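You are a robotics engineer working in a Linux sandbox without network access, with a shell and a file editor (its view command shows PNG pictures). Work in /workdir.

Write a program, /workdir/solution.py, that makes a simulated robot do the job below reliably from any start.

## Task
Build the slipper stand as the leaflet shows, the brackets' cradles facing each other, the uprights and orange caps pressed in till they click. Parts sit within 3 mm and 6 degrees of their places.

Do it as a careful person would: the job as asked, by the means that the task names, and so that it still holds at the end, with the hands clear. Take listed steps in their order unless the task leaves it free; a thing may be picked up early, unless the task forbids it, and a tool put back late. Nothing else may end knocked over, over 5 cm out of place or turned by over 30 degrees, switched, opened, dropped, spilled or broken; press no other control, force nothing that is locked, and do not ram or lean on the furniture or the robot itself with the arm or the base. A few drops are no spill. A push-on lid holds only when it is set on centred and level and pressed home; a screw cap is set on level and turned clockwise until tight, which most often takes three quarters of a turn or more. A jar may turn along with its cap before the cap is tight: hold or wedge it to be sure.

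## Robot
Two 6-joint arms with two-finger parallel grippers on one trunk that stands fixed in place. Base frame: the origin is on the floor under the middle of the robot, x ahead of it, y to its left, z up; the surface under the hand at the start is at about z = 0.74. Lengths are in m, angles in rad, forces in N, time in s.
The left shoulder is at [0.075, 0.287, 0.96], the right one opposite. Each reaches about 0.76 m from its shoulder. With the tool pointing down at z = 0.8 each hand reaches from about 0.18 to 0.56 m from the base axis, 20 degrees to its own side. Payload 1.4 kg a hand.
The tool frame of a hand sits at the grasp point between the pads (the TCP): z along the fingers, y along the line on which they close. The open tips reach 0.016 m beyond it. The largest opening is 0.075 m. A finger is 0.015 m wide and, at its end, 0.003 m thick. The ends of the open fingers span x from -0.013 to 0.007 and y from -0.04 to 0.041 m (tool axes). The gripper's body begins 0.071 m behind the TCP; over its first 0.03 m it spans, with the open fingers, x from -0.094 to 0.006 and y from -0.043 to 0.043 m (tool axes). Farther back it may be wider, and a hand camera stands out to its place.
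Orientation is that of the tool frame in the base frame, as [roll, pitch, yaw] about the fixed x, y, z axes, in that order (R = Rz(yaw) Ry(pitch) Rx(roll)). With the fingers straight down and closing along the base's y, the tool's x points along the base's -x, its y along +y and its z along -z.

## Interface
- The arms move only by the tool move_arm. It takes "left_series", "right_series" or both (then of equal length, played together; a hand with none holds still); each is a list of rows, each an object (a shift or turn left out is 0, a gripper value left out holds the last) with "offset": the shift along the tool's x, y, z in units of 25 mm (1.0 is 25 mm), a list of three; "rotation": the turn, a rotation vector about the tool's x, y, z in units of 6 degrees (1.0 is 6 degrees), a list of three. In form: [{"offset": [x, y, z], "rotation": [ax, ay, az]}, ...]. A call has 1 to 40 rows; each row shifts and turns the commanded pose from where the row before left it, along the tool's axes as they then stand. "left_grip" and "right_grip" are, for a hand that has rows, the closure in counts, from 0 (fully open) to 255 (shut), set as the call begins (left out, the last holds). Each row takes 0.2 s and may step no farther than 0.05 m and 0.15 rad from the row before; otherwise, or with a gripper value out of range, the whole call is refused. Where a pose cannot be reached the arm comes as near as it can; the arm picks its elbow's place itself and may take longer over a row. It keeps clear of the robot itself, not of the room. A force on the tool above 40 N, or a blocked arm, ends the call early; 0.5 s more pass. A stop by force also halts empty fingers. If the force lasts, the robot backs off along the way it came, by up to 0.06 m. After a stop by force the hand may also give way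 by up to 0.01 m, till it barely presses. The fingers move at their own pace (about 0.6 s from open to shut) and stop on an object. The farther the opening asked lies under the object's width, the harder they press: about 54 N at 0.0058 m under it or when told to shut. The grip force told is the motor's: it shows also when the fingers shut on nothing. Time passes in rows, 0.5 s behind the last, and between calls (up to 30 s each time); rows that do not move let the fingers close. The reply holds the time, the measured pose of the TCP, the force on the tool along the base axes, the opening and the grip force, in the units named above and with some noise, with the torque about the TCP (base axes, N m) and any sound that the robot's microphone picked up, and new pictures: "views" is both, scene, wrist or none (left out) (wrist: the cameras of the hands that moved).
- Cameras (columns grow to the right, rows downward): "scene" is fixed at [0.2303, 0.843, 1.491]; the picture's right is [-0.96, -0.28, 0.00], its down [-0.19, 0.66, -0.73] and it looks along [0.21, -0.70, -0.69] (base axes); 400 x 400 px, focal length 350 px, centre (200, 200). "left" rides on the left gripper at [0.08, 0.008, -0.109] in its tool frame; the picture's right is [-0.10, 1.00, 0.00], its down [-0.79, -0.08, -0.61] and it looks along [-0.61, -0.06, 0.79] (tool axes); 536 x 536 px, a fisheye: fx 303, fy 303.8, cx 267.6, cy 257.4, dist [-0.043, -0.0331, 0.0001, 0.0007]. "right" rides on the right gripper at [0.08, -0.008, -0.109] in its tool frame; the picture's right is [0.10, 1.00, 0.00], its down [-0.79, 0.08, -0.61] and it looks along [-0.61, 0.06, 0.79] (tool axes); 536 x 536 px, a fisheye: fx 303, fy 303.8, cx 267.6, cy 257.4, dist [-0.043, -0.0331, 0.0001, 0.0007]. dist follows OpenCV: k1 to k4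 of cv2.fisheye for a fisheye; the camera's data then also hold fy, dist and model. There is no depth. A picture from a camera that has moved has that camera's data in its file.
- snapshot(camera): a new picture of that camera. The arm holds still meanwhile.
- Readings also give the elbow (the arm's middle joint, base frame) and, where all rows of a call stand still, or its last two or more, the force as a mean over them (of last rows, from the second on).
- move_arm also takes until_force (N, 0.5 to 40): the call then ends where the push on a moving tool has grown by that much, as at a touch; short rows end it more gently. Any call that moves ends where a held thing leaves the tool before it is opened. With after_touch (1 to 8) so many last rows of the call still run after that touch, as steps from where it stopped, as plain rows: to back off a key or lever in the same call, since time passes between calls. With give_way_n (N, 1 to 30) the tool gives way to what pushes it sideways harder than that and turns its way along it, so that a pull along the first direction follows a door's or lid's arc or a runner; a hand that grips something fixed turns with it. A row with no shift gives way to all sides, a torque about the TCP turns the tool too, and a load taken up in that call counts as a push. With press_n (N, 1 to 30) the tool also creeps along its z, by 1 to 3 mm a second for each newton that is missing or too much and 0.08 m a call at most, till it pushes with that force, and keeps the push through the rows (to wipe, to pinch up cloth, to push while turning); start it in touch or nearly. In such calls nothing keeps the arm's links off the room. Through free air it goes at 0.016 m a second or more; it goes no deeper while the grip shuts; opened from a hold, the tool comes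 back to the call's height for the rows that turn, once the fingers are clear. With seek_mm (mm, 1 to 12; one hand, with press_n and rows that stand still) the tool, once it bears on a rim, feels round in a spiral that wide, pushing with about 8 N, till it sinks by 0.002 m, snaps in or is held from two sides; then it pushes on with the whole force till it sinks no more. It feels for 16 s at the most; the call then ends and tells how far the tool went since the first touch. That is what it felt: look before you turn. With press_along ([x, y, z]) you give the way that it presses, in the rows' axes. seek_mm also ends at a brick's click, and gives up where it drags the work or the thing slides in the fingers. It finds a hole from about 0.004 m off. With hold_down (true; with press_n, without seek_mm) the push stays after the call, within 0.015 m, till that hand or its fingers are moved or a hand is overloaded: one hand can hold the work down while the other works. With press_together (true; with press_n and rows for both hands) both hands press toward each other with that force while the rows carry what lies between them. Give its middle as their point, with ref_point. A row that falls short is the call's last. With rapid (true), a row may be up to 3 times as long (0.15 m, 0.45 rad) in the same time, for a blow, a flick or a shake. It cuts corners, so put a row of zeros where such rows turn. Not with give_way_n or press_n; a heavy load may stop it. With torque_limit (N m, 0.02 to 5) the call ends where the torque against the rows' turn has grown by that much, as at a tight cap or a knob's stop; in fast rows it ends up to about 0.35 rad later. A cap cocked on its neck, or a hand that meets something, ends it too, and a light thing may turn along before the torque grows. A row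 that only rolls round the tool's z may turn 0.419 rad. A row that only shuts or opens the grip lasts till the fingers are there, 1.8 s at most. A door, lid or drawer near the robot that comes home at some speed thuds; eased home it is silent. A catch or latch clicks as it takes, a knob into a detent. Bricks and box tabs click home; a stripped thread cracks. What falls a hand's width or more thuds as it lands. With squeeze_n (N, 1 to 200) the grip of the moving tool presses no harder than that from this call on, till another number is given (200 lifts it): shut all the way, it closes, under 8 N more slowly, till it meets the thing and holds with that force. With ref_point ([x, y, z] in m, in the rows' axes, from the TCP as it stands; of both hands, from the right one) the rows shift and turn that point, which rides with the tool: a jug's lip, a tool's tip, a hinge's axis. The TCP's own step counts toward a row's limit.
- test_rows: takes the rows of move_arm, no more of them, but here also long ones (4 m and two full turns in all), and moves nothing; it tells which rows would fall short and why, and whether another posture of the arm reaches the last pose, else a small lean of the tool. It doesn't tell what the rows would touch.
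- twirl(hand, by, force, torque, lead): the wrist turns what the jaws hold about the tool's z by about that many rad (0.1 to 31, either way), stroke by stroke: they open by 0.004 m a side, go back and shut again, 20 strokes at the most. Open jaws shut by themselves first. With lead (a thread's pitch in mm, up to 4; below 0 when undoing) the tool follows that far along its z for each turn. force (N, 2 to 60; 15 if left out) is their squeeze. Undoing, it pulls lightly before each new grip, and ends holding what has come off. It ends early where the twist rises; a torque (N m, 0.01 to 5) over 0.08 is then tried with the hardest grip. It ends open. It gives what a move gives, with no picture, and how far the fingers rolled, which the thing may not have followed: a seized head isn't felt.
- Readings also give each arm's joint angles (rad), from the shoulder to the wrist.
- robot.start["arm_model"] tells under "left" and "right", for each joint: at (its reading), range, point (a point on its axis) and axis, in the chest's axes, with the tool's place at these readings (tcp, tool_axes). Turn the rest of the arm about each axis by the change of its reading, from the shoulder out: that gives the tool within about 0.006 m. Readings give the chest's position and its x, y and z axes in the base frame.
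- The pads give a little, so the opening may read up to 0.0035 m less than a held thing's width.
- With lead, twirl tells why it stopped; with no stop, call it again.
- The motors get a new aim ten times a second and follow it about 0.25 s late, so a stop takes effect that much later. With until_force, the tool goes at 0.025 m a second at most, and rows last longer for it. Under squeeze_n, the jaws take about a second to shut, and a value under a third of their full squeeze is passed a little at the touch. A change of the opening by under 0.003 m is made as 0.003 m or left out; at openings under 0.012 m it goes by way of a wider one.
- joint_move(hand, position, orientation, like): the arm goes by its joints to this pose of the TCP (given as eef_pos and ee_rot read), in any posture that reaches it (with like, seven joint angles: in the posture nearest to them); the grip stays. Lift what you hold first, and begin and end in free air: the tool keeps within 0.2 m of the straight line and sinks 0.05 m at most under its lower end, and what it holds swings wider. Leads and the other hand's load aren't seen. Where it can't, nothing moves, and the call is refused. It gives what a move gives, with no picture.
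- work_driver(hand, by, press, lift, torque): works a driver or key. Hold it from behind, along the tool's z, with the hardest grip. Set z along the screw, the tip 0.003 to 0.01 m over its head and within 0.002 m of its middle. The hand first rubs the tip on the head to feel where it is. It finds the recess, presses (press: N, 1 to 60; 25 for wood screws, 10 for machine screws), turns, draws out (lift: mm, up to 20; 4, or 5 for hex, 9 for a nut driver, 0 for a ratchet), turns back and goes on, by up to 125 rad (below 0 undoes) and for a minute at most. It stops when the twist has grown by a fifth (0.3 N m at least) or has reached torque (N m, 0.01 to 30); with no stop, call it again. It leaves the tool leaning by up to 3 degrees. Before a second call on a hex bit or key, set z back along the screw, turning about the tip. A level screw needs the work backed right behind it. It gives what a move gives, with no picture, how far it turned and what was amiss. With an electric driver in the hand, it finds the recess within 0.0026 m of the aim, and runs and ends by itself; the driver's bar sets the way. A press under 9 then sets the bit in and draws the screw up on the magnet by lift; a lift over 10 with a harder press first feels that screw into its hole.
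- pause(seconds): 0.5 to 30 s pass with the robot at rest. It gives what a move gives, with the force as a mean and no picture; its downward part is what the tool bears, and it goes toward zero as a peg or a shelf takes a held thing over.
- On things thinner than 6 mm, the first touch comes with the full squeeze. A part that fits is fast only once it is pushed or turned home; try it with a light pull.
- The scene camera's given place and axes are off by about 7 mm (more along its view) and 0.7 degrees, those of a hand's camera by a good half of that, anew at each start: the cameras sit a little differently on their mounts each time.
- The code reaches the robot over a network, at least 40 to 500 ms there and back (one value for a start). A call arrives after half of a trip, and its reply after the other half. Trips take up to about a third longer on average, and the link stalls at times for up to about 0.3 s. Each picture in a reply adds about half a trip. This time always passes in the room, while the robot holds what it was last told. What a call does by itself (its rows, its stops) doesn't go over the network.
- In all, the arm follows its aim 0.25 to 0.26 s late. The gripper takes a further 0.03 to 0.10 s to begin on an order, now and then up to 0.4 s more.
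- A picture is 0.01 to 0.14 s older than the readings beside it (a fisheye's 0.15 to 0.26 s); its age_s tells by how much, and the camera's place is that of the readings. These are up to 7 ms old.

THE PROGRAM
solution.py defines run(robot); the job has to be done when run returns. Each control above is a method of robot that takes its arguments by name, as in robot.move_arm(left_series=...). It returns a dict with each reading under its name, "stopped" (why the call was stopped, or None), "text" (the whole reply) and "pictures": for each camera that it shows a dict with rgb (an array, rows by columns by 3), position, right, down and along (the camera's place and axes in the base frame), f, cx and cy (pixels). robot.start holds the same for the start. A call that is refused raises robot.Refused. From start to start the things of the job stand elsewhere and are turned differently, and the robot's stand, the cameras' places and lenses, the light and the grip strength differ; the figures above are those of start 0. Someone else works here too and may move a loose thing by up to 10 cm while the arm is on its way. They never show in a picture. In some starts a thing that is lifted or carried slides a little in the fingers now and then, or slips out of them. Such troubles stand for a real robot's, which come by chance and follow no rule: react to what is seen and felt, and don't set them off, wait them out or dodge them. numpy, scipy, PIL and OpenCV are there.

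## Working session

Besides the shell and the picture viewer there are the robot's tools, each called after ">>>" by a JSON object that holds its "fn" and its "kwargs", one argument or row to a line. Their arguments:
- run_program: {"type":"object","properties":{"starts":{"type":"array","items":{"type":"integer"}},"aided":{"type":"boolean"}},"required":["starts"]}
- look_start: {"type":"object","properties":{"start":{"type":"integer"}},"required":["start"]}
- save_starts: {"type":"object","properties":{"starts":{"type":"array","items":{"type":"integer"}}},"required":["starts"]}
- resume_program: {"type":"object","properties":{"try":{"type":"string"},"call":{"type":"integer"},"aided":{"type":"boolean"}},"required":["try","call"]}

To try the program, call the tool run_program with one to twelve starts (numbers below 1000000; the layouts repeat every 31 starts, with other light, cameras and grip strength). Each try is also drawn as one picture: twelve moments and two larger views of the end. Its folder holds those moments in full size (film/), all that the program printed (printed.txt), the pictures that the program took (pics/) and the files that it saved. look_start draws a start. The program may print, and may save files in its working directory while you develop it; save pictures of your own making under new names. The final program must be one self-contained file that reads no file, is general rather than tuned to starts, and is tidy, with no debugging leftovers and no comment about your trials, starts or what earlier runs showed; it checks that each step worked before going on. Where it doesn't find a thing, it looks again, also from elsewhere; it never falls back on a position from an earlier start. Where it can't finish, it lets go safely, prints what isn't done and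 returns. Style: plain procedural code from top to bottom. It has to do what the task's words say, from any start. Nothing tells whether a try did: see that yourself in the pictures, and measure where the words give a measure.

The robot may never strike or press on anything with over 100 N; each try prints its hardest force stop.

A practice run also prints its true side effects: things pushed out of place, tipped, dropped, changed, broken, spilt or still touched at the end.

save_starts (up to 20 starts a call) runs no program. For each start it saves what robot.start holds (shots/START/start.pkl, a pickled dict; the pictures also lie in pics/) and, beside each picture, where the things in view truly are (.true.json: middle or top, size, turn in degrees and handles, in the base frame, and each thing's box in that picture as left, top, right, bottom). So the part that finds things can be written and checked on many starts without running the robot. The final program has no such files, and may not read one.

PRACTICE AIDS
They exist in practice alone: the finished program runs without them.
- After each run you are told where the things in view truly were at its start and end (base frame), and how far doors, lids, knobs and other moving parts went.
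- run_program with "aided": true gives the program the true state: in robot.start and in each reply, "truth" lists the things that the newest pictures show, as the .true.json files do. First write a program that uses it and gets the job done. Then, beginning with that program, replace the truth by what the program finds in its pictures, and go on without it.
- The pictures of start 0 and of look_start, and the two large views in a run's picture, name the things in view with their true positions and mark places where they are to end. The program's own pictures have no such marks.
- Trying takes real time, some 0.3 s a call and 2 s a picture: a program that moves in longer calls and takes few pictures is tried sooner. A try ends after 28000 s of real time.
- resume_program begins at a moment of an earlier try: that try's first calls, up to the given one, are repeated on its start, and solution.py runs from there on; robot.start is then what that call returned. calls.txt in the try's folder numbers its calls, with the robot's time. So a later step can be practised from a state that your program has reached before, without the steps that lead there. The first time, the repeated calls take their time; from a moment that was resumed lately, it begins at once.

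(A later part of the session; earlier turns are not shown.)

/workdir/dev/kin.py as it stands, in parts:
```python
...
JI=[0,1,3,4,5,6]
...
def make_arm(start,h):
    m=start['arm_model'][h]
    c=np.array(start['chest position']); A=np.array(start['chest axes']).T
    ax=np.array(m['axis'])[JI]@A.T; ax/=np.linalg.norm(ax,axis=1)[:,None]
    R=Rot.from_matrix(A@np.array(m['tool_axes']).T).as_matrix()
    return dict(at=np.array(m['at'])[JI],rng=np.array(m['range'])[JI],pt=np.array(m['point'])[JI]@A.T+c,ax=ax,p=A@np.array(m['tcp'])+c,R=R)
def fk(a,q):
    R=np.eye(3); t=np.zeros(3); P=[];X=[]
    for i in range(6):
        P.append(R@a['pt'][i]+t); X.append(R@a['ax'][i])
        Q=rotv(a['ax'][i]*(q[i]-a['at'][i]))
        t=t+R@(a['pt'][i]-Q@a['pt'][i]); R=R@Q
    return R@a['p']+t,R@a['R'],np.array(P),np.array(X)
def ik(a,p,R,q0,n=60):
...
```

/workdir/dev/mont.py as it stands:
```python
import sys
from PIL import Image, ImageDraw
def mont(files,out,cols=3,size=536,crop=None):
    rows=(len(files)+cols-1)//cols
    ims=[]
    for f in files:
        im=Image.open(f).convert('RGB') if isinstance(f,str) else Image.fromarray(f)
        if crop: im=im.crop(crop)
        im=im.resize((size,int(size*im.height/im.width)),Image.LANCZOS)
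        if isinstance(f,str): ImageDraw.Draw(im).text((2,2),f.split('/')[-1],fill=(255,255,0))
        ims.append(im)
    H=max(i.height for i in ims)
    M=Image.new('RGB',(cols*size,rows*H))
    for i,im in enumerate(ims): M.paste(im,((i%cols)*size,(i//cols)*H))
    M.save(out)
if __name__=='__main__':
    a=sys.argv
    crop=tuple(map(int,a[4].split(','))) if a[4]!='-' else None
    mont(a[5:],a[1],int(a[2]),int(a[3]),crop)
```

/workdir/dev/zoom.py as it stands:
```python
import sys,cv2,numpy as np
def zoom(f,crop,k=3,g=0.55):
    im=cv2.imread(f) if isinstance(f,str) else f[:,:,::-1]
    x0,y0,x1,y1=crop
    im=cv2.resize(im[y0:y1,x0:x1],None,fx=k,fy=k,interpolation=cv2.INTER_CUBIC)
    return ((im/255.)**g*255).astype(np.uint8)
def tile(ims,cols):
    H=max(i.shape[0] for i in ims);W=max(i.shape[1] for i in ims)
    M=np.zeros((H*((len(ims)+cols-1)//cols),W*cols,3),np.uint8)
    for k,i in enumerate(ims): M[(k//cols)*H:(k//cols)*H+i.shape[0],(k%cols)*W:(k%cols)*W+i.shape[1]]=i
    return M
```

View /workdir/v/m.png

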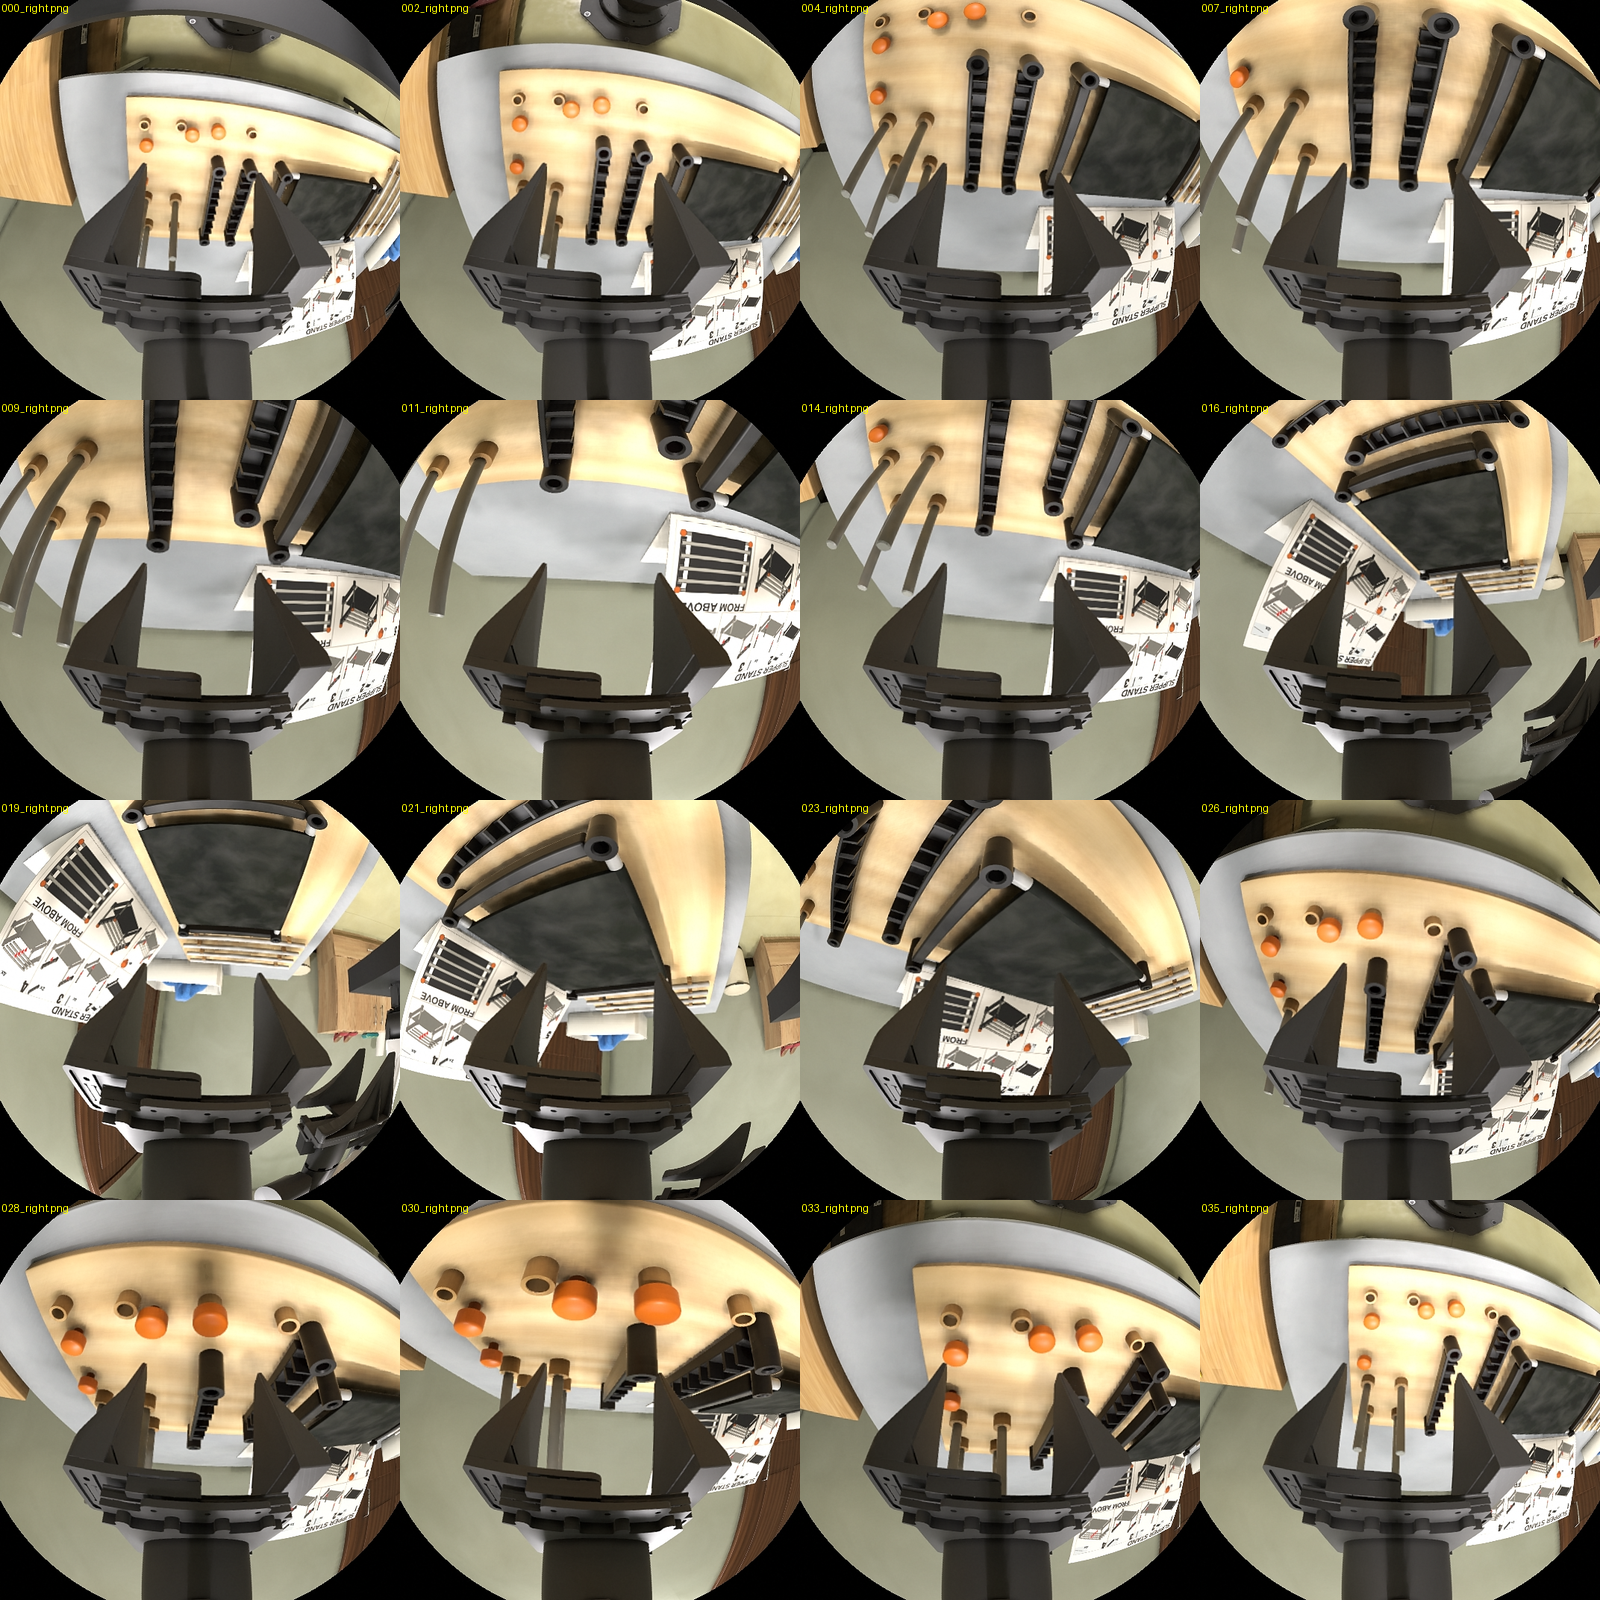

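```bash
cd /workdir/dev; rm -f ba11.pkl loc11.pkl; cat > t8.py <<'E'
import pickle
from kin import *
np.set_printoptions(precision=4,suppress=True,linewidth=200)
for s in (0,5):
  st=pickle.load(open(f'../shots/{s}/start.pkl','rb'))
  for h in ('left','right'):
    a=make_arm(st,h)
    print(h,a['at'],a['rng'].tolist())
    p,R,P,X=fk(a,np.zeros(6)); print(np.c_[P,X]); print(p); print(R)
for run in ('005_start11','006_start24'):
  LOG=pickle.load(open(f'../runs/{run}/log.pkl','rb')); st=LOG[0][1]
  for h in ('left','right'):
    a=make_arm(st,h); A=[];B=[]
    for n,r,c in LOG:
        if n!=h or c is None: continue
        p=np.array(r[h+'_eef_pos']);R=Rot.from_euler('xyz',r[h+'_ee_rot']).as_matrix()
        q=ik(a,p,R,np.array(r[h+'_joint angles'])[JI])[0]
        pp,RR,P,X=fk(a,q); J=np.vstack([np.cross(X,pp-P).T,X.T])
        tau=J.T@np.r_[r[h+'_ft_force'],r[h+'_ft_torque']]
        if np.abs(c[2]-q).max()<0.07: A.append(c[2]-q);B.append(tau)
    A=np.array(A);B=np.array(B)
    print(run,h,len(A))
    for i in range(6):
        k=np.polyfit(A[:,i],B[:,i],1); print(i,k,np.std(B[:,i]-np.polyval(k,A[:,i])).round(3),np.std(B[:,i]).round(3))
E
python t8.py; cat ../runs/006_start24/printed.txt | cut -c1-220
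```

```text
left [0.6903 0.1349 1.5343 1.4594 1.554  0.676 ] [[-2.58309, 3.01942], [-1.53589, 2.05949], [0.03491, 3.05433], [-1.53589, 1.53589], [0.03491, 3.10669], [-2.05949, 2.05949]]
[[ 0.0601  0.3     0.9192  0.      0.     -1.    ]
 [ 0.0801  0.2999  0.9601  0.0001  1.      0.    ]
 [ 0.0801  0.3     1.2241  0.0001  1.      0.    ]
 [ 0.0202  0.3     1.4691  0.0001  1.     -0.    ]
 [-0.0193  0.3     1.5431 -1.      0.0002  0.    ]
 [ 0.0202  0.2647  1.5431  0.0002  1.     -0.    ]]
[0.0642 0.1338 1.5431]
[[ 1.     -0.0001 -0.0002]
 [-0.0002  0.     -1.    ]
 [ 0.0001  1.      0.    ]]
right [0.4742 0.1431 1.6113 1.3731 1.5902 0.4559] [[-2.58309, 3.01942], [-1.53589, 2.05949], [0.03491, 3.05433], [-1.53589, 1.53589], [0.03491, 3.10669], [-2.05949, 2.05949]]
[[ 0.0601 -0.3     0.9192  0.      0.      1.    ]
 [ 0.0801 -0.2999  0.9601  0.      1.      0.    ]
 [ 0.0801 -0.3     1.2241  0.      1.     -0.    ]
 [ 0.0201 -0.3     1.469   0.      1.      0.    ]
 [-0.0195 -0.3     1.5431  1.     -0.      0.0002]
 [ 0.0201 -0.2648  1.5431  0.0001  1.      0.0001]]
[ 0.064  -0.1338  1.5431]
[[ 1.      0.0001  0.0001]
 [-0.0001  0.0001  1.    ]
 [ 0.0001 -1.      0.0001]]
left [-0.3066  0.1274  1.6404  1.4066  1.5683 -0.2909] [[-2.58309, 3.01942], [-1.53589, 2.05949], [0.03491, 3.05433], [-1.53589, 1.53589], [0.03491, 3.10669], [-2.05949, 2.05949]]
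[[ 0.0601  0.3002  0.9191  0.      0.     -1.    ]
 [ 0.0801  0.3002  0.96    0.0001  1.      0.    ]
 [ 0.0801  0.3001  1.224   0.0001  1.     -0.    ]
 [ 0.0202  0.3002  1.469   0.0001  1.     -0.    ]
 [-0.0193  0.3002  1.543  -1.      0.0002 -0.    ]
 [ 0.0202  0.2649  1.543   0.0002  1.      0.0001]]
[0.0642 0.1339 1.543 ]
[[ 1.     -0.0001 -0.0002]
 [-0.0002 -0.0001 -1.    ]
 [ 0.0001  1.     -0.0001]]
right [ 0.0765 -0.0337  1.8045  1.3542  1.5867  0.0681] [[-2.58309, 3.01942], [-1.53589, 2.05949], [0.03491, 3.05433], [-1.53589, 1.53589], [0.03491, 3.10669], [-2.05949, 2.05949]]
[[ 0.0601 -0.2998  0.9191  0.      0.      1.    ]
 [ 0.0801 -0.2997  0.96   -0.      1.      0.    ]
 [ 0.0801 -0.2998  1.224  -0.      1.     -0.    ]
 [ 0.0202 -0.2998  1.469  -0.      1.     -0.    ]
 [-0.0193 -0.2998  1.5431  1.      0.     -0.0001]
 [ 0.0202 -0.2646  1.5431 -0.      1.     -0.0001]]
[ 0.0642 -0.1336  1.5431]
[[ 1.     -0.0001 -0.    ]
 [ 0.     -0.0001  1.    ]
 [-0.0001 -1.     -0.0001]]
005_start11 left 13
0 [-8.3166  0.1447] 0.201 0.206
1 [0.1973 0.2397] 0.474 0.474
2 [-52.4595  -0.4801] 0.475 1.045
3 [6.7385 0.0779] 0.683 0.7
4 [-1.3054 -0.0415] 0.104 0.106
5 [-5.2855  0.0088] 0.064 0.101
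005_start11 right 15
0 [-27.5148   0.089 ] 0.256 0.306
1 [-1.6795  0.1702] 0.653 0.654
2 [-47.4545   0.1562] 0.813 1.164
3 [11.5427  0.1817] 0.849 0.878
4 [-2.2029 -0.0206] 0.151 0.155
5 [-4.8889  0.0101] 0.099 0.123
006_start24 left 7
0 [161.2343  -1.3818] 0.175 0.206
1 [-223.3077    5.0627] 0.215 0.404
2 [-46.6165   0.6968] 0.439 0.645
3 [102.86     3.6779] 0.313 0.42
4 [-10.7255   0.136 ] 0.063 0.108
5 [-6.291   0.0164] 0.02 0.022
006_start24 right 60
0 [-12.3707  -0.0003] 0.279 0.287
1 [-20.3793   0.0708] 0.836 0.972
2 [-33.7303   0.2128] 0.705 0.964
3 [-16.3057   0.0288] 0.551 0.641
4 [0.5673 0.0054] 0.096 0.096
5 [-2.4827 -0.0171] 0.053 0.061
r 2.0 [ 0.42 -0.1   0.97] e [-8.3 -2.1 -1.2] dq [ -1. -11.  15.  19. -18.  -9.] [ 1  1 -1 -1  1  1] F [-1.6, -1.9, -0.2] w 0.075  
r 3.9 [ 0.5  -0.05  0.95] e [-10.1  -4.9   1.7] dq [ -4. -29.  30.  20. -23.   2.] [ 1  1 -1 -1  1 -1] F [-4.9, -2.5, -1.1] w 0.075  
r 5.6 [ 0.5  -0.05  0.95] e [-9.9 -4.7  1.9] dq [ -4. -29.  28.  20. -21.   2.] [0 0 0 0 0 0] F [-3.6, -2.9, -1.7] w 0.075  
r 7.7 [ 0.5  -0.05  0.95] e [-9.2 -4.7  2.9] dq [ -4. -29.  27.  20. -17.   2.] [0 0 0 0 0 0] F [-5.1, -3.1, -1.4] w 0.0499  
r 9.8 [ 0.5  -0.05  0.95] e [-8.7 -4.9  3.2] dq [ -4. -29.  25.  20. -14.   2.] [0 0 0 0 0 0] F [-3.1, -3.6, -1.5] w 0.025  
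r 12.3 [ 0.5  -0.05  0.95] e [-8.4 -4.8  3.1] dq [ -4. -27.  25.  18. -16.   2.] [0 0 0 0 0 0] F [-3.2, -1.6, -0.7] w 0.013  
r 14.4 [ 0.5  -0.05  0.95] e [-6.9 -3.4  4.5] dq [ -4. -26.  16.  20. -14.   2.] [0 0 0 0 0 0] F [-4.4, -2.9, -0.8] w 0.0  
step -5.0 [ -5.7 -25.7  14.6  18.8 -15.3  -0.6]
step -10.0 [ -8.1 -25.9  14.9  13.5 -14.6   1.2]
step -15.0 [ -9.2 -24.9   5.3   6.6 -15.8  -0.6]
step -20.0 [-13.7 -25.7  -0.6   1.3 -16.4  -3.6]
step -25.0 [-18.9 -24.7  -3.6  -0.4 -17.7  -6.2]
step -30.0 [-25.4 -25.5 -12.5  -4.  -19.9 -16. ]
step -35.0 [-28.8 -24.8 -21.8  -5.9 -19.3 -17.8]
step -40.0 [-35.1 -25.5 -28.4 -12.8 -27.2 -24.3]
step -45.0 [-39.9 -26.1 -29.9 -16.3 -29.1 -32.5]
step -50.0 [-44.9 -24.2 -43.  -13.9 -33.6 -32.9]
step -55.0 [-48.4 -24.6 -43.8 -28.3 -36.3 -37.5]
step -60.0 [-51.5 -23.9 -53.8 -29.8 -37.1 -40.8]
step -65.0 [-59.  -24.  -55.6 -32.4 -46.2 -45.2]
step -70.0 [-63.7 -27.1 -54.5 -37.1 -48.2 -48.7]
step -65.0 [-63.3 -28.8 -56.5 -42.3 -49.7 -50.4]
step -60.0 [-61.1 -28.6 -57.3 -43.9 -50.  -50.8]
step -55.0 [-59.8 -28.1 -58.5 -43.  -49.1 -49.7]
step -50.0 [-57.9 -30.1 -54.2 -46.8 -47.  -49.5]
step -45.0 [-54.3 -29.9 -51.2 -44.  -48.2 -49.9]
step -40.0 [-47.4 -29.4 -50.6 -44.3 -45.1 -48.3]
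step -35.0 [-40.5 -28.7 -50.6 -45.5 -43.  -48.5]
step -30.0 [-39.6 -28.1 -41.4 -41.9 -44.3 -48.6]
step -25.0 [-33.9 -29.8 -37.3 -43.  -42.9 -43.9]
step -20.0 [-27.9 -30.7 -34.2 -42.4 -39.6 -38.7]
step -15.0 [-22.2 -29.1 -28.9 -35.7 -32.4 -31.3]
step -10.0 [-19.8 -29.4 -22.7 -30.7 -31.2 -28.5]
step -5.0 [-14.6 -29.9 -17.8 -28.5 -26.7 -23. ]
step 0.0 [ -8.3 -25.6 -18.8 -21.7 -24.5 -18.1]
step 5.0 [ -1.4 -14.4 -17.9 -13.1 -13.4 -15.2]
step 10.0 [  2.3 -12.  -14.2  -7.6 -10.3  -4. ]
step 5.0 [  1.5 -12.1 -12.2  -8.3  -6.9  -4.4]
step 0.0 [ -0.9 -11.9  -7.5  -8.1  -7.7  -3.6]
step -5.0 [ -3.1 -12.2  -8.2  -6.3  -8.7  -4.4]
step -10.0 [ -4.8 -10.8 -10.   -5.9  -8.6  -4.1]
step -15.0 [-10.2 -10.4 -10.9  -6.4 -11.3  -5.4]
step -20.0 [-16.2 -11.8  -9.8  -7.3 -11.9  -5.7]
step -25.0 [-22.  -11.8 -10.1  -7.8 -14.8 -11.3]
step -30.0 [-27.1 -10.5 -13.5  -7.9 -18.4 -16. ]
step -35.0 [-32.7 -11.6 -14.  -13.1 -23.1 -19.4]
step -40.0 [-33.7 -12.4 -13.3 -19.8 -24.6 -24.1]
step -45.0 [-41.4 -12.  -26.5 -18.5 -31.5 -30.3]
step -50.0 [-45.7 -13.  -26.9 -29.3 -36.7 -34.7]
pause 0.5 [-45.3 -13.2 -27.7 -29.9 -34.7 -33.2]
pause 3 [-46.  -14.5 -28.2 -31.3 -35.3 -34.5]
pause 10 [-47.6 -16.4 -34.1 -31.3 -36.3 -35.1]
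jm 68.7 [0.359  0.005  0.8749] dq [14. 19. -9. -6. 16. 17.] F [0.6, 3.4, 0.8] [-0.04, -0.05, -0.04] 
: [0.162, -0.1929, 1.1912]
chest position: [0.0001, 0.0001, 0.96]
chest axes: [[1.0, 0.0, 0.0], [0.0, 1.0, 0.0], [0.0, 0.0, 1.0]]
r 70.3 [0.34 0.   0.82] e [ 2.7 -3.4  2.3] dq [ -4. -16.  19. -15.  17. -10.] [ 1  1 -1  1 -1  1] F [-3.3, -3.0, 0.1] w 0.0  
go 70.3 [ 0.3427 -0.0034  0.8223] dq [ -3. -17.  19. -15.  16. -10.] F [-3.3, -3.0, 0.1] [-0.02, -0.05, 0.04] 
r 71.6 [0.34 0.   0.79] e [ 5.6 -0.5 11.5] dq [ -4. -18. -20.  26.  15. -10.] [-1  1  1 -1 -1 -1] F [0.7, -0.7, 1.4] w 0.0  
go 71.6 [ 0.3456 -0.0005  0.8015] dq [ -3. -19. -19.  26.  16. -11.] F [0.7, -0.7, 1.4] [-0.12, 0.02, 0.04] 
down 0.782 72.9 [0.3461 0.0007 0.7943] dq [ -2. -21. -18.  23.  16. -10.] F [0.3, 0.4, 0.9] [-0.1, 0.01, 0.07] 
down 0.774 74.2 [0.3463 0.0004 0.7872] dq [ -3. -24. -17.  25.  16.  -9.] F [0.1, 0.3, 1.5] [-0.08, 0.03, 0.01] 
down 0.766 75.4 [0.3465 0.0009 0.7789] dq [ -2. -23. -18.  25.  16.  -8.] F [0.6, -0.1, 2.4] [-0.06, -0.02, 0.04] 
down 0.758 76.7 [0.3469 0.0014 0.7707] dq [ -2. -22. -20.  25.  16.  -8.] F [0.7, -0.3, 1.8] [-0.08, 0.01, 0.04] 
down 0.750 78.0 [0.3475 0.0024 0.7683] dq [ -2. -34. -23.  37.  16.  -8.] F [-0.6, 0.0, 8.2] [-0.07, -0.01, 0.05] 
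down 0.742 79.2 [0.3474 0.0025 0.768 ] dq [ -2. -52. -27.  58.  16.  -8.] F [-0.8, -1.7, 11.3] [-0.06, 0.04, -0.02] 
down 0.734 80.5 [0.3474 0.0025 0.7678] dq [ -2. -71. -29.  79.  16.  -8.] F [-1.8, -3.3, 14.5] [-0.08, 0.05, -0.02] 
down 0.726 81.8 [0.3473 0.0025 0.7675] dq [ -1. -90. -30.  99.  16.  -7.] F [-3.4, -4.1, 18.4] [-0.04, 0.04, 0.01] 
down 0.718 83.1 [0.3474 0.0024 0.767 ] dq [  -2. -109.  -31.  119.   16.   -8.] F [-5.9, -7.1, 23.3] [-0.03, 0.01, -0.01] 
down 0.710 84.3 [0.3473 0.0025 0.7667] dq [  -1. -129.  -30.  138.   16.   -7.] F [-6.6, -6.8, 26.5] [0.01, 0.02, 0.0] 
down 0.702 85.6 [0.3462 0.0014 0.7629] dq [  -1. -138.  -33.  161.   17.   -6.] F [-6.9, -8.2, 30.5] [-0.05, 0.0, -0.02] 
down 0.694 86.9 [0.346  0.0014 0.7625] dq [  -1. -156.  -36.  185.   17.   -8.] F [-7.6, -8.9, 34.5] [-0.05, 0.03, 0.01] 
r 88.8 [0.34 0.   0.8 ] e [ -1.   -6.4 -15.3] dq [ -2.  31.  13. -22.  15. -10.] [ 1 -1 -1  1 -1 -1] F [1.1, 0.7, -2.1] w 0.0  
go 88.8 [ 0.339  -0.0064  0.7847] dq [ -2.  32.  14. -21.  15.  -9.] F [1.1, 0.7, -2.1] [0.01, -0.08, 0.0] 
r 91.8 [0.34 0.   0.72] e [ 7.5  1.4 48.8] dq [  -4. -107.  -34.  123.   17.  -10.] [ 1  1  1 -1  1  1] F [-0.8, -0.1, 1.7] w 0.0 stopped in row 12 (right hand): the force on the tool changed by as much as was asked; the
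uf 91.8 [0.3475 0.0014 0.7688] dq [  -3. -106.  -35.  125.   17.   -9.] F [-0.8, -0.1, 1.7] [0.02, -0.03, 0.01] stopped in row 12 (right hand): the force on the tool changed by as much as was asked; the commanded pose no
: [0.2, -0.1541, 1.1509]
right joints allow a turn about the tool's z of: [1.745, -2.443]
chest position: [0.0001, 0.0001, 0.96]
chest axes: [[1.0, 0.0, 0.0], [0.0, 1.0, 0.0], [0.0, 0.0, 1.0]]
stopped in row 12 (right hand): the force on the tool changed by as much as was asked; the commanded pose now lies on the row's line, as far along as the tool got
r 93.1 [0.34 0.   0.72] e [ 7.5  1.4 48.8] dq [  -4. -107.  -34.  123.   17.  -10.] [0 0 0 0 0 0] F [-0.1, 0.0, 0.7] w 0.0  
still 93.1 [0.3475 0.0014 0.7688] dq [  -3. -106.  -35.  125.   17.   -9.] F [-0.1, 0.0, 0.7] [0.01, 0.02, 0.01] 
r 94.6 [0.34 0.   0.75] e [ 0.8 -5.7 30.7] dq [ -2. -61. -30. 110.  17. -10.] [-1 -1 -1  1 -1 -1] F [-0.4, -0.2, -2.1] w 0.0  
up30 94.6 [ 0.3408 -0.0057  0.7807] dq [ -3. -62. -30. 111.  16. -11.] F [-0.4, -0.2, -2.1] [0.02, -0.01, -0.01] 
r 95.9 [0.34  0.    0.725] e [ 5.5 -0.1 54.8] dq [  -2. -119.  -38.  147.   17.  -10.] [-1  1  1 -1  1 -1] F [0.1, -1.1, 0.9] w 0.0  
down25 95.9 [ 0.3455 -0.0001  0.7798] dq [  -2. -121.  -36.  145.   18.   -9.] F [0.1, -1.1, 0.9] [-0.08, 0.03, 0.04] 
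r 99.1 [0.34  0.    0.725] e [ 8.6  1.3 42.6] dq [ -5. -72. -71. 147.  17.  -8.] [0 0 0 0 0 0] F [-6.4, -6.3, 19.3] w 0.0  
press 99.1 [0.3486 0.0013 0.7676] dq [ -5. -73. -68. 145.  16. -10.] F [-6.4, -6.3, 19.3] [0.01, 0.01, -0.08] 
: [0.2029, -0.1511, 1.147]
right joints allow a turn about the tool's z of: [1.745, -2.443]
chest position: [-0.0002, 0.0, 0.96]
chest axes: [[1.0, 0.0, 0.0003], [0.0, 1.0, 0.0001], [-0.0003, -0.0001, 1.0]]
r 100.4 [0.34  0.    0.725] e [ 8.6  1.3 42.6] dq [ -5. -70. -71. 147.  17.  -8.] [0 0 0 0 0 0] F [-5.2, -6.8, 19.5] w 0.0  
still 100.4 [0.3486 0.0013 0.7676] dq [ -5. -72. -68. 145.  16. -10.] F [-5.2, -6.8, 19.5] [-0.04, 0.05, -0.01] 
r 101.9 [0.34  0.    0.755] e [ 8.7  0.9 13.8] dq [ -5.  -2. -60.  68.  15. -10.] [ 1 -1 -1  1 -1  1] F [-4.0, -3.0, 6.0] w 0.0  
up30 101.9 [0.3487 0.0009 0.7688] dq [ -6.  -5. -57.  66.  16. -10.] F [-4.0, -3.0, 6.0] [-0.01, -0.04, 0.0] 
r 103.3 [0.34  0.    0.785] e [  8.    0.7 -12.7] dq [ -5.  59. -48.   3.  15. -10.] [-1 -1 -1  1 -1 -1] F [-1.2, -0.9, -2.0] w 0.0  
up30 103.3 [0.348  0.0007 0.7723] dq [ -5.  58. -48.   5.  16.  -9.] F [-1.2, -0.9, -2.0] [0.04, -0.02, 0.0] 
l 105.4 [0.42 0.4  0.97] e [-5.1  3.6 10.9] dq [ -9. -24. -13.  30.  10. -11.] [ 1  1  1 -1 -1  1] F [-0.5, 0.9, 0.8] w 0.075  
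l 107.7 [0.58 0.42 0.95] e [-10.3   0.6   1.4] dq [ -9. -20.  15.  32. -16. -10.] [ 1  1 -1 -1  1  1] F [-4.3, -1.3, 0.1] w 0.075  
l 109.4 [0.58 0.42 0.95] e [-10.    0.5   1.5] dq [ -9. -20.  13.  30. -14. -10.] [0 0 0 0 0 0] F [-3.6, -0.8, -0.3] w 0.075  
l 111.5 [0.58 0.42 0.95] e [-8.9  0.4  2.4] dq [ -9. -20.  13.  25. -16. -10.] [0 0 0 0 0 0] F [-3.2, -0.4, -0.2] w 0.0499  
l 113.6 [0.58 0.42 0.95] e [-8.6  0.3  2.4] dq [ -8. -19.  12.  25. -14. -10.] [0 0 0 0 0 0] F [-4.1, -1.2, -1.4] w 0.025  
l 115.7 [0.58 0.42 0.95] e [-8.1  0.3  2.5] dq [ -8. -19.  12.  25. -14. -10.] [0 0 0 0 0 0] F [-5.6, -1.1, -1.2] w 0.013  
l 117.8 [0.58 0.42 0.95] e [-7.8  0.2  2.7] dq [ -8. -19.  10.  25. -14. -10.] [0 0 0 0 0 0] F [-5.1, -0.6, -1.8] w 0.0  
```

```bash
cd /workdir/dev; cat > t9.py <<'E'
import json,glob,numpy as np,pickle
from kin import *
np.set_printoptions(precision=3,suppress=True,linewidth=200)
for s in range(31):
    D={}
    for f in glob.glob(f'../shots/{s}/pics/*.true.json'):
        j=json.load(open(f)); L=j if isinstance(j,list) else j.get('things',j)
        for t in L: D.setdefault(t['name'],t)
    if s==0: print(D.keys(), D['side bracket'])
    r=min((t for f in glob.glob(f'../shots/{s}/pics/*.true.json') for t in (lambda j:j if isinstance(j,list) else j.get('things',j))(json.load(open(f))) if t['name']=='shelf rod'),key=lambda t:t.get('middle',[0,9])[1])
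    b=np.array(r['middle'])-[0,0.221,0.016]
    print(s,b,[(n,(np.array(t.get('middle',t.get('top')))-b).round(3).tolist(),t['size'],t.get('turn')) for n,t in D.items() if not any(k in n for k in ('cap','rod','bracket','tube','stand b'))])
LOG=pickle.load(open('../runs/006_start24/log.pkl','rb')); st=LOG[0][1]; a=make_arm(st,'right'); h='right'
for n,r,c in LOG:
    if n==h and c and 74<r['time_s']<88:
        p=np.array(r[h+'_eef_pos']);R=Rot.from_euler('xyz',r[h+'_ee_rot']).as_matrix()
        q=ik(a,p,R,np.array(r[h+'_joint angles'])[JI])[0]
        pp,RR,P,X=fk(a,q); J=np.vstack([np.cross(X,pp-P).T,X.T])
        print((c[2]-q)*1000,J.T@np.r_[r[h+'_ft_force'],r[h+'_ft_torque']])
E
python t9.py | cut -c1-330; cd ..; ls runs/006_start24/film; python dev/mont.py v/m.png 3 520 - runs/006_start24/film/*0[2589]*.png runs/006_start24/film/*1[01]*.png
```

```text
dict_keys(['side bracket', 'shelf rod', 'upright tube', 'corner cap', 'slipper stand bottom', 'slipper stand board']) {'name': 'side bracket', 'centre': [0.618, -0.089, 0.752], 'size': [0.025, 0.214, 0.04], 'yaw': 5.0, 'tilt': 90, 'foot_top_z': [0.74, 0.765], 'box': [155, 138, 183, 177]}
00_0s.png
01_12s.png
02_24s.png
03_29s.png
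04_40s.png
05_50s.png
06_68s.png
07_78s.png
08_89s.png
09_95s.png
10_108s.png
11_118s.pngTraceback (most recent call last):
  File "/workdir/dev/t9.py", line 11, in <module>
    b=np.array(r['middle'])-[0,0.221,0.016]
               ~^^^^^^^^^^
KeyError: 'middle'
```

View /workdir/runs/006_start24/film.png

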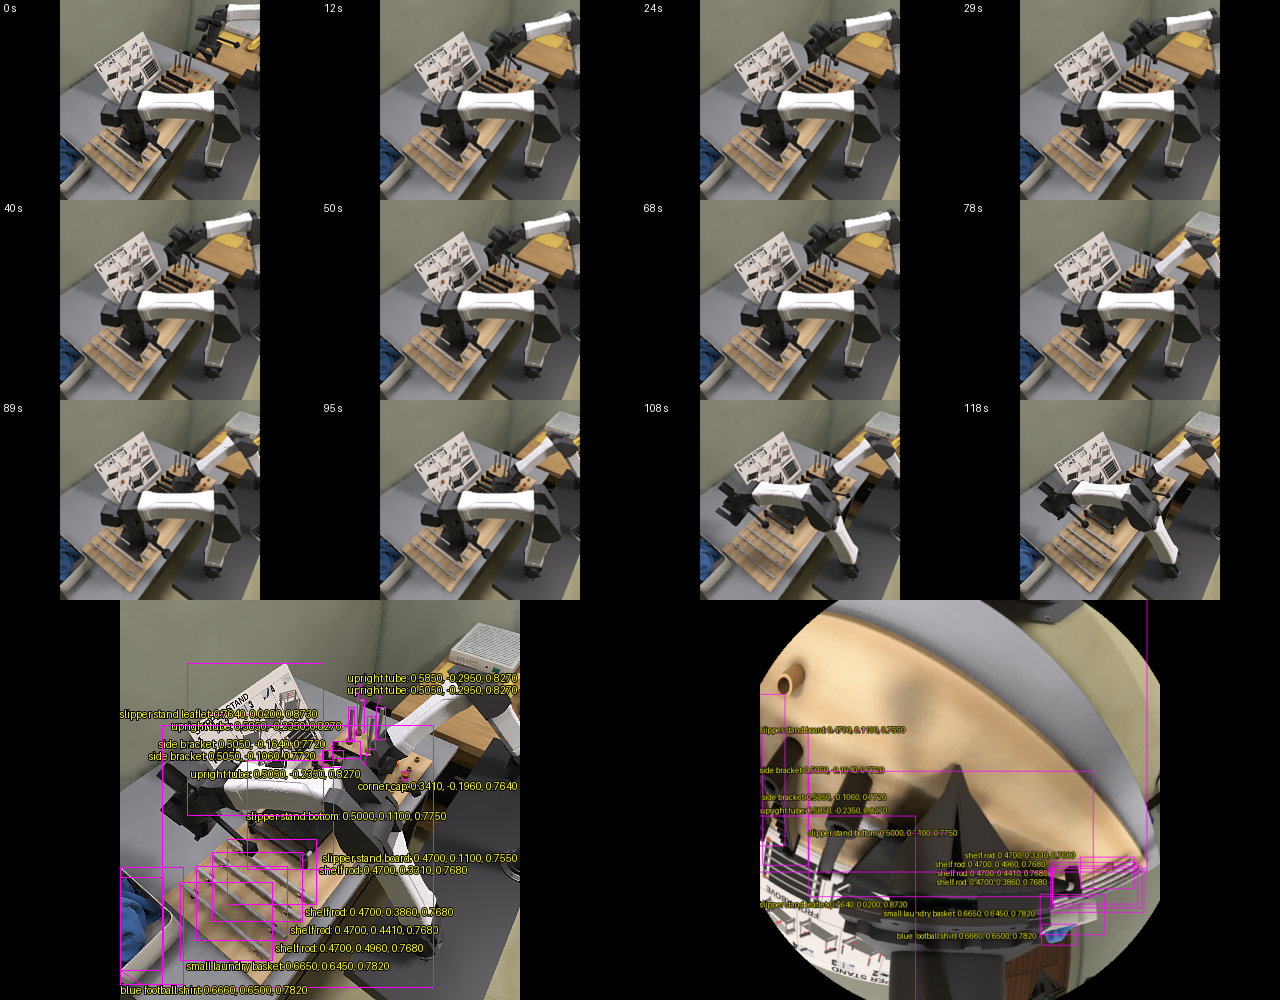

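```bash
cd /workdir/dev; sed -i "s/'middle'/'centre'/g; s/t.get('turn')/t.get('yaw')/" t9.py; python t9.py | cut -c1-330; cd ..; python - <<'E'
import sys; sys.path.insert(0,'dev')
from zoom import *
ims=[zoom('runs/006_start24/film/00_0s.png',(80,170,260,350),4),zoom('runs/006_start24/film/00_0s.png',(220,0,400,180),4)]
cv2.imwrite('v/m.png',tile(ims,2))
E
```

```text
dict_keys(['side bracket', 'shelf rod', 'upright tube', 'corner cap', 'slipper stand bottom', 'slipper stand board']) {'name': 'side bracket', 'centre': [0.618, -0.089, 0.752], 'size': [0.025, 0.214, 0.04], 'yaw': 5.0, 'tilt': 90, 'foot_top_z': [0.74, 0.765], 'box': [155, 138, 183, 177]}
0 [0.42  0.16  0.752] []
1 [0.42  0.06  0.752] []
2 [0.42  0.11  0.752] []
3 [0.47  0.11  0.752] []
4 [ 0.52  -0.04   0.752] []
5 [0.52  0.01  0.752] []
6 [0.42  0.06  0.752] []
7 [0.42  0.01  0.752] []
8 [0.37  0.11  0.752] []
9 [0.37  0.11  0.752] []
10 [0.42  0.16  0.752] [('stiff brush', [-0.249, -0.958, 0.05], [0.163, 0.063, 0.084], 79.0)]
11 [0.47  0.16  0.752] []
12 [0.47  0.06  0.752] []
13 [0.52  0.01  0.752] []
14 [0.52  0.01  0.752] []
15 [0.37  0.01  0.752] []
16 [0.42  0.11  0.752] []
17 [0.37  0.01  0.752] []
18 [0.52  0.01  0.752] []
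19 [0.37  0.06  0.752] []
20 [ 0.47  -0.04   0.752] []
21 [0.42  0.06  0.752] []
22 [0.52  0.01  0.752] []
23 [0.47  0.01  0.752] []
24 [0.47  0.11  0.752] []
25 [0.37  0.11  0.752] []
26 [0.47  0.06  0.752] []
27 [0.37  0.16  0.752] []
28 [0.52  0.01  0.752] []
29 [0.42  0.16  0.752] [('stiff brush', [-0.249, -0.958, 0.05], [0.163, 0.063, 0.084], 79.0)]
30 [ 0.47  -0.04   0.752] []
[  2.89   24.383  17.029 -24.704 -16.341   8.583] [ 0.066 -0.563 -0.358  0.005  0.007 -0.013]
[  2.42   23.162  18.098 -24.576 -16.426   8.12 ] [-0.169 -0.981 -0.621 -0.06   0.129 -0.07 ]
[  2.286  21.674  20.179 -25.183 -16.451   7.985] [-0.257 -0.699 -0.423 -0.005  0.157 -0.08 ]
[  1.988  34.363  23.276 -36.593 -15.666   7.93 ] [ 0.231 -3.133 -1.558  0.117 -0.037 -0.053]
[  1.658  52.233  26.764 -57.971 -15.727   7.605] [-0.266 -4.075 -1.671  0.468  0.102 -0.04 ]
[  1.658  70.851  29.327 -79.148 -15.728   7.606] [-0.424 -4.969 -1.628  0.93   0.168 -0.082]
[  1.489  89.977  30.446 -99.409 -15.759   7.44 ] [-0.139 -6.227 -1.852  1.292  0.036 -0.103]
[   1.819  108.952   30.834 -118.765  -15.698    7.763] [-0.266 -7.446 -1.43   2.199  0.092 -0.145]
[   1.489  128.801   30.452 -138.259  -15.758    7.438] [ 0.043 -8.684 -2.03   2.232 -0.067 -0.122]
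[   1.023  138.303   32.825 -160.883  -16.969    6.405] [-0.287 -9.919 -2.257  2.626  0.116 -0.168]
[   0.693  156.078   35.617 -185.473  -16.556    7.839] [ -0.245 -11.276  -2.671   2.92    0.08   -0.209]
```

View /workdir/v/m.png

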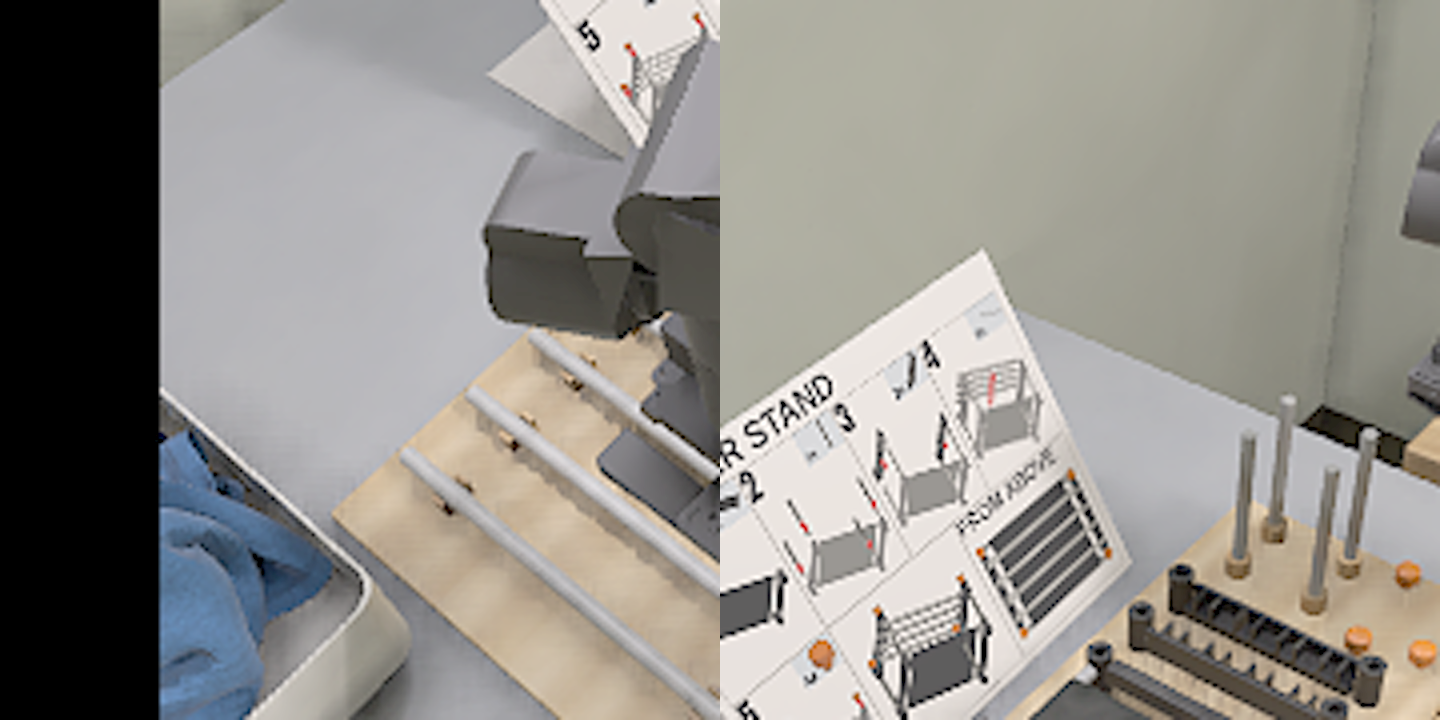

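```bash
cd /workdir; python - <<'E'
import sys; sys.path.insert(0,'dev')
from zoom import *
im=cv2.imread('runs/006_start24/film/00_0s.png'); print(im.shape)
ims=[zoom('runs/006_start24/film/00_0s.png',(180,340,520,680),2),zoom('runs/006_start24/film/00_0s.png',(460,0,800,340),2)]
cv2.imwrite('v/m.png',tile(ims,2))
E
grep -h -o '"name": "\(slipper stand leaflet\|small laundry basket\)"[^}]*' -r runs/*/pics/*.json shots/*/pics/*.json | sort | uniq -c | sort -rn | head; python - <<'E'
import pickle
L=pickle.load(open('/workdir/runs/004_start1/log.pkl','rb'))
seen={}
for n,r,c in L:
    for t in r.get('truth',[]) or []: seen[t['name']]=t
for k,v in seen.items(): print(v)
E
```

```text
(400, 640, 3)Traceback (most recent call last):
  File "<stdin>", line 4, in <module>
ValueError: not enough values to unpack (expected 3, got 2)
```

View /workdir/v/m.png

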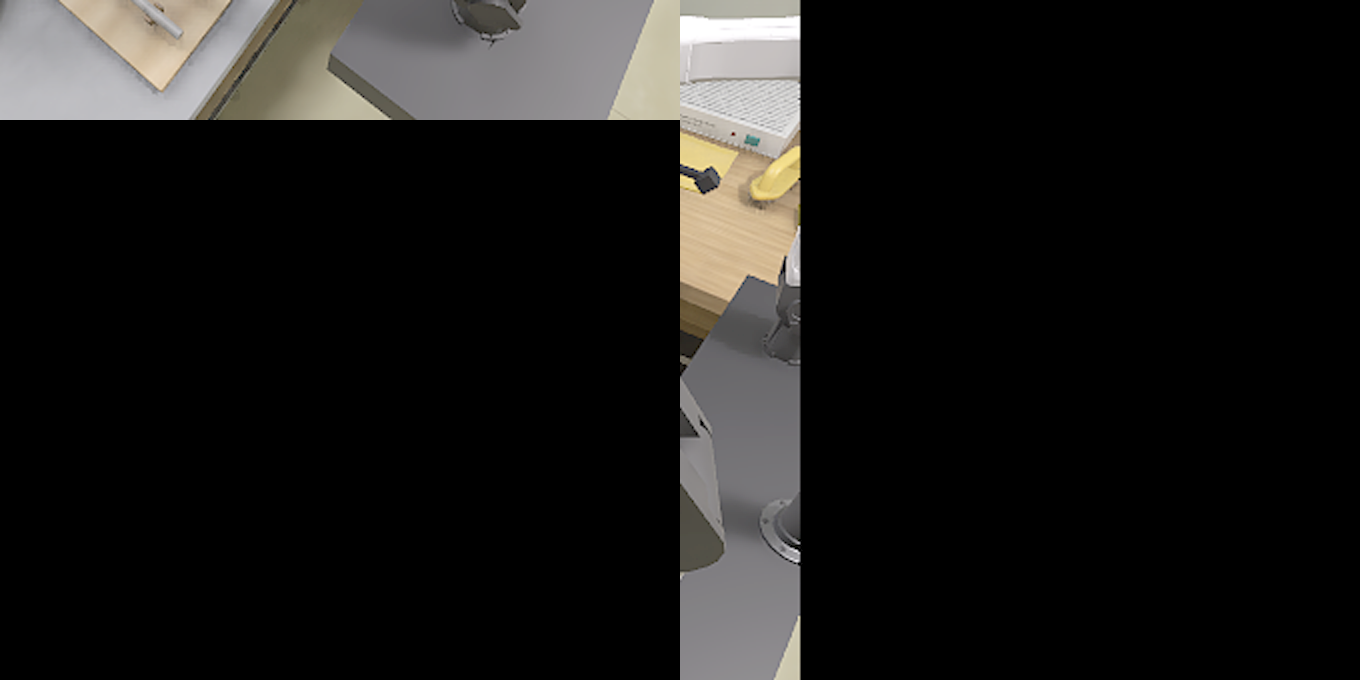

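```bash
cd /workdir; python - <<'E'
import pickle
L=pickle.load(open('/workdir/runs/004_start1/log.pkl','rb'))
seen={}
for e in L:
    for t in e[1].get('truth',[]) or []: seen[t['name']]=t
for k,v in seen.items(): print(v)
st=pickle.load(open('shots/0/start.pkl','rb')); print(st.keys()); print({k:v for k,v in st['pictures']['scene'].items() if k!='rgb'}); print({k:v for k,v in st['pictures']['left'].items() if k!='rgb'})
print(st['text'][-600:])
E
python - <<'E'
import sys; sys.path.insert(0,'/workdir/dev')
from zoom import *
ims=[zoom('/workdir/runs/006_start24/film/00_0s.png',(200,170,380,350),4),zoom('/workdir/runs/006_start24/film/00_0s.png',(340,0,520,180),4)]
cv2.imwrite('/workdir/v/m.png',tile(ims,2))
E
```

```text
{'name': 'side bracket', 'centre': [0.455, -0.214, 0.772], 'size': [0.025, 0.214, 0.04], 'yaw': 90.0, 'tilt': 0, 'foot_top_z': [0.752, 0.792]}
{'name': 'shelf rod', 'centre': [0.42, 0.446, 0.768], 'size': [0.306, 0.012, 0.012], 'yaw': 0.0, 'tilt': 8, 'foot_top_z': [0.761, 0.775]}
{'name': 'upright tube', 'centre': [0.535, -0.345, 0.827], 'size': [0.013, 0.013, 0.15], 'yaw': -90.0, 'tilt': 0, 'foot_top_z': [0.752, 0.902]}
{'name': 'corner cap', 'centre': [0.316, -0.293, 0.764], 'size': [0.024, 0.024, 0.024], 'yaw': 69.0, 'tilt': 0, 'foot_top_z': [0.752, 0.776]}
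{'name': 'slipper stand bottom', 'centre': [0.45, 0.06, 0.775], 'size': [0.324, 0.213, 0.046], 'yaw': -90.0, 'tilt': 0, 'foot_top_z': [0.752, 0.798]}
{'name': 'slipper stand board', 'centre': [0.42, 0.06, 0.755], 'size': [0.88, 0.34, 0.03], 'yaw': -90.0, 'tilt': 0, 'foot_top_z': [0.74, 0.77]}
{'name': 'slipper stand leaflet', 'centre': [0.738, 0.046, 0.873], 'size': [0.42, 0.193, 0.265], 'yaw': -93.0, 'tilt': 0, 'foot_top_z': [0.74, 1.005]}
dict_keys(['stopped', 'text', 'time_s', 'left_eef_pos', 'left_ee_rot', 'left_ft_force', 'left_ft_torque', 'left_grip_width', 'left_grasp_force', 'left_joint angles', 'left_elbow', 'right_eef_pos', 'right_ee_rot', 'right_ft_force', 'right_ft_torque', 'right_grip_width', 'right_grasp_force', 'right_joint angles', 'right_elbow', 'chest position', 'chest axes', 'pictures', 'arm_model'])
{'position': array([0.2303, 0.843 , 1.491 ]), 'right': array([-0.9588, -0.284 ,  0.    ]), 'down': array([-0.1947,  0.6576, -0.7278]), 'along': array([ 0.2067, -0.6978, -0.6858]), 'f': 350.5, 'cx': 200.0, 'cy': 200.0, 'age_s': 0.097}
{'position': array([0.1722, 0.1141, 1.1261]), 'right': array([ 0.1126,  0.9935, -0.0195]), 'down': array([ 0.7866, -0.0771,  0.6127]), 'along': array([ 0.6072, -0.0843, -0.7901]), 'f': 303.0, 'cx': 267.6, 'cy': 257.4, 'fy': 303.8, 'dist': array([-0.043 , -0.0331,  0.0001,  0.0007]), 'model': 'fisheye', 'age_s': 0.189}
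2, 0.0, -1.1]
left_ft_torque: [0.02, 0.02, -0.01]
left_grip_width: 0.075
left_grasp_force: 0.0
left_joint angles: [0.691, 0.134, 0.0, 1.534, 1.459, 1.553, 0.675]
left_elbow: [0.1029, 0.265, 1.222]
right_eef_pos: [0.2958, -0.1609, 0.9946]
right_ee_rot: [-3.131, 0.021, -3.124]
right_ft_force: [-0.4, 0.6, -1.1]
right_ft_torque: [0.03, -0.01, 0.0]
right_grip_width: 0.075
right_grasp_force: 0.1
right_joint angles: [0.475, 0.143, 0.0, 1.611, 1.374, 1.59, 0.456]
right_elbow: [0.1109, -0.2739, 1.2212]
chest position: [0.0001, 0.0, 0.9601]
chest axes: [[1.0, 0.0, 0.0], [0.0, 1.0, 0.0], [0.0, 0.0, 1.0]]
```

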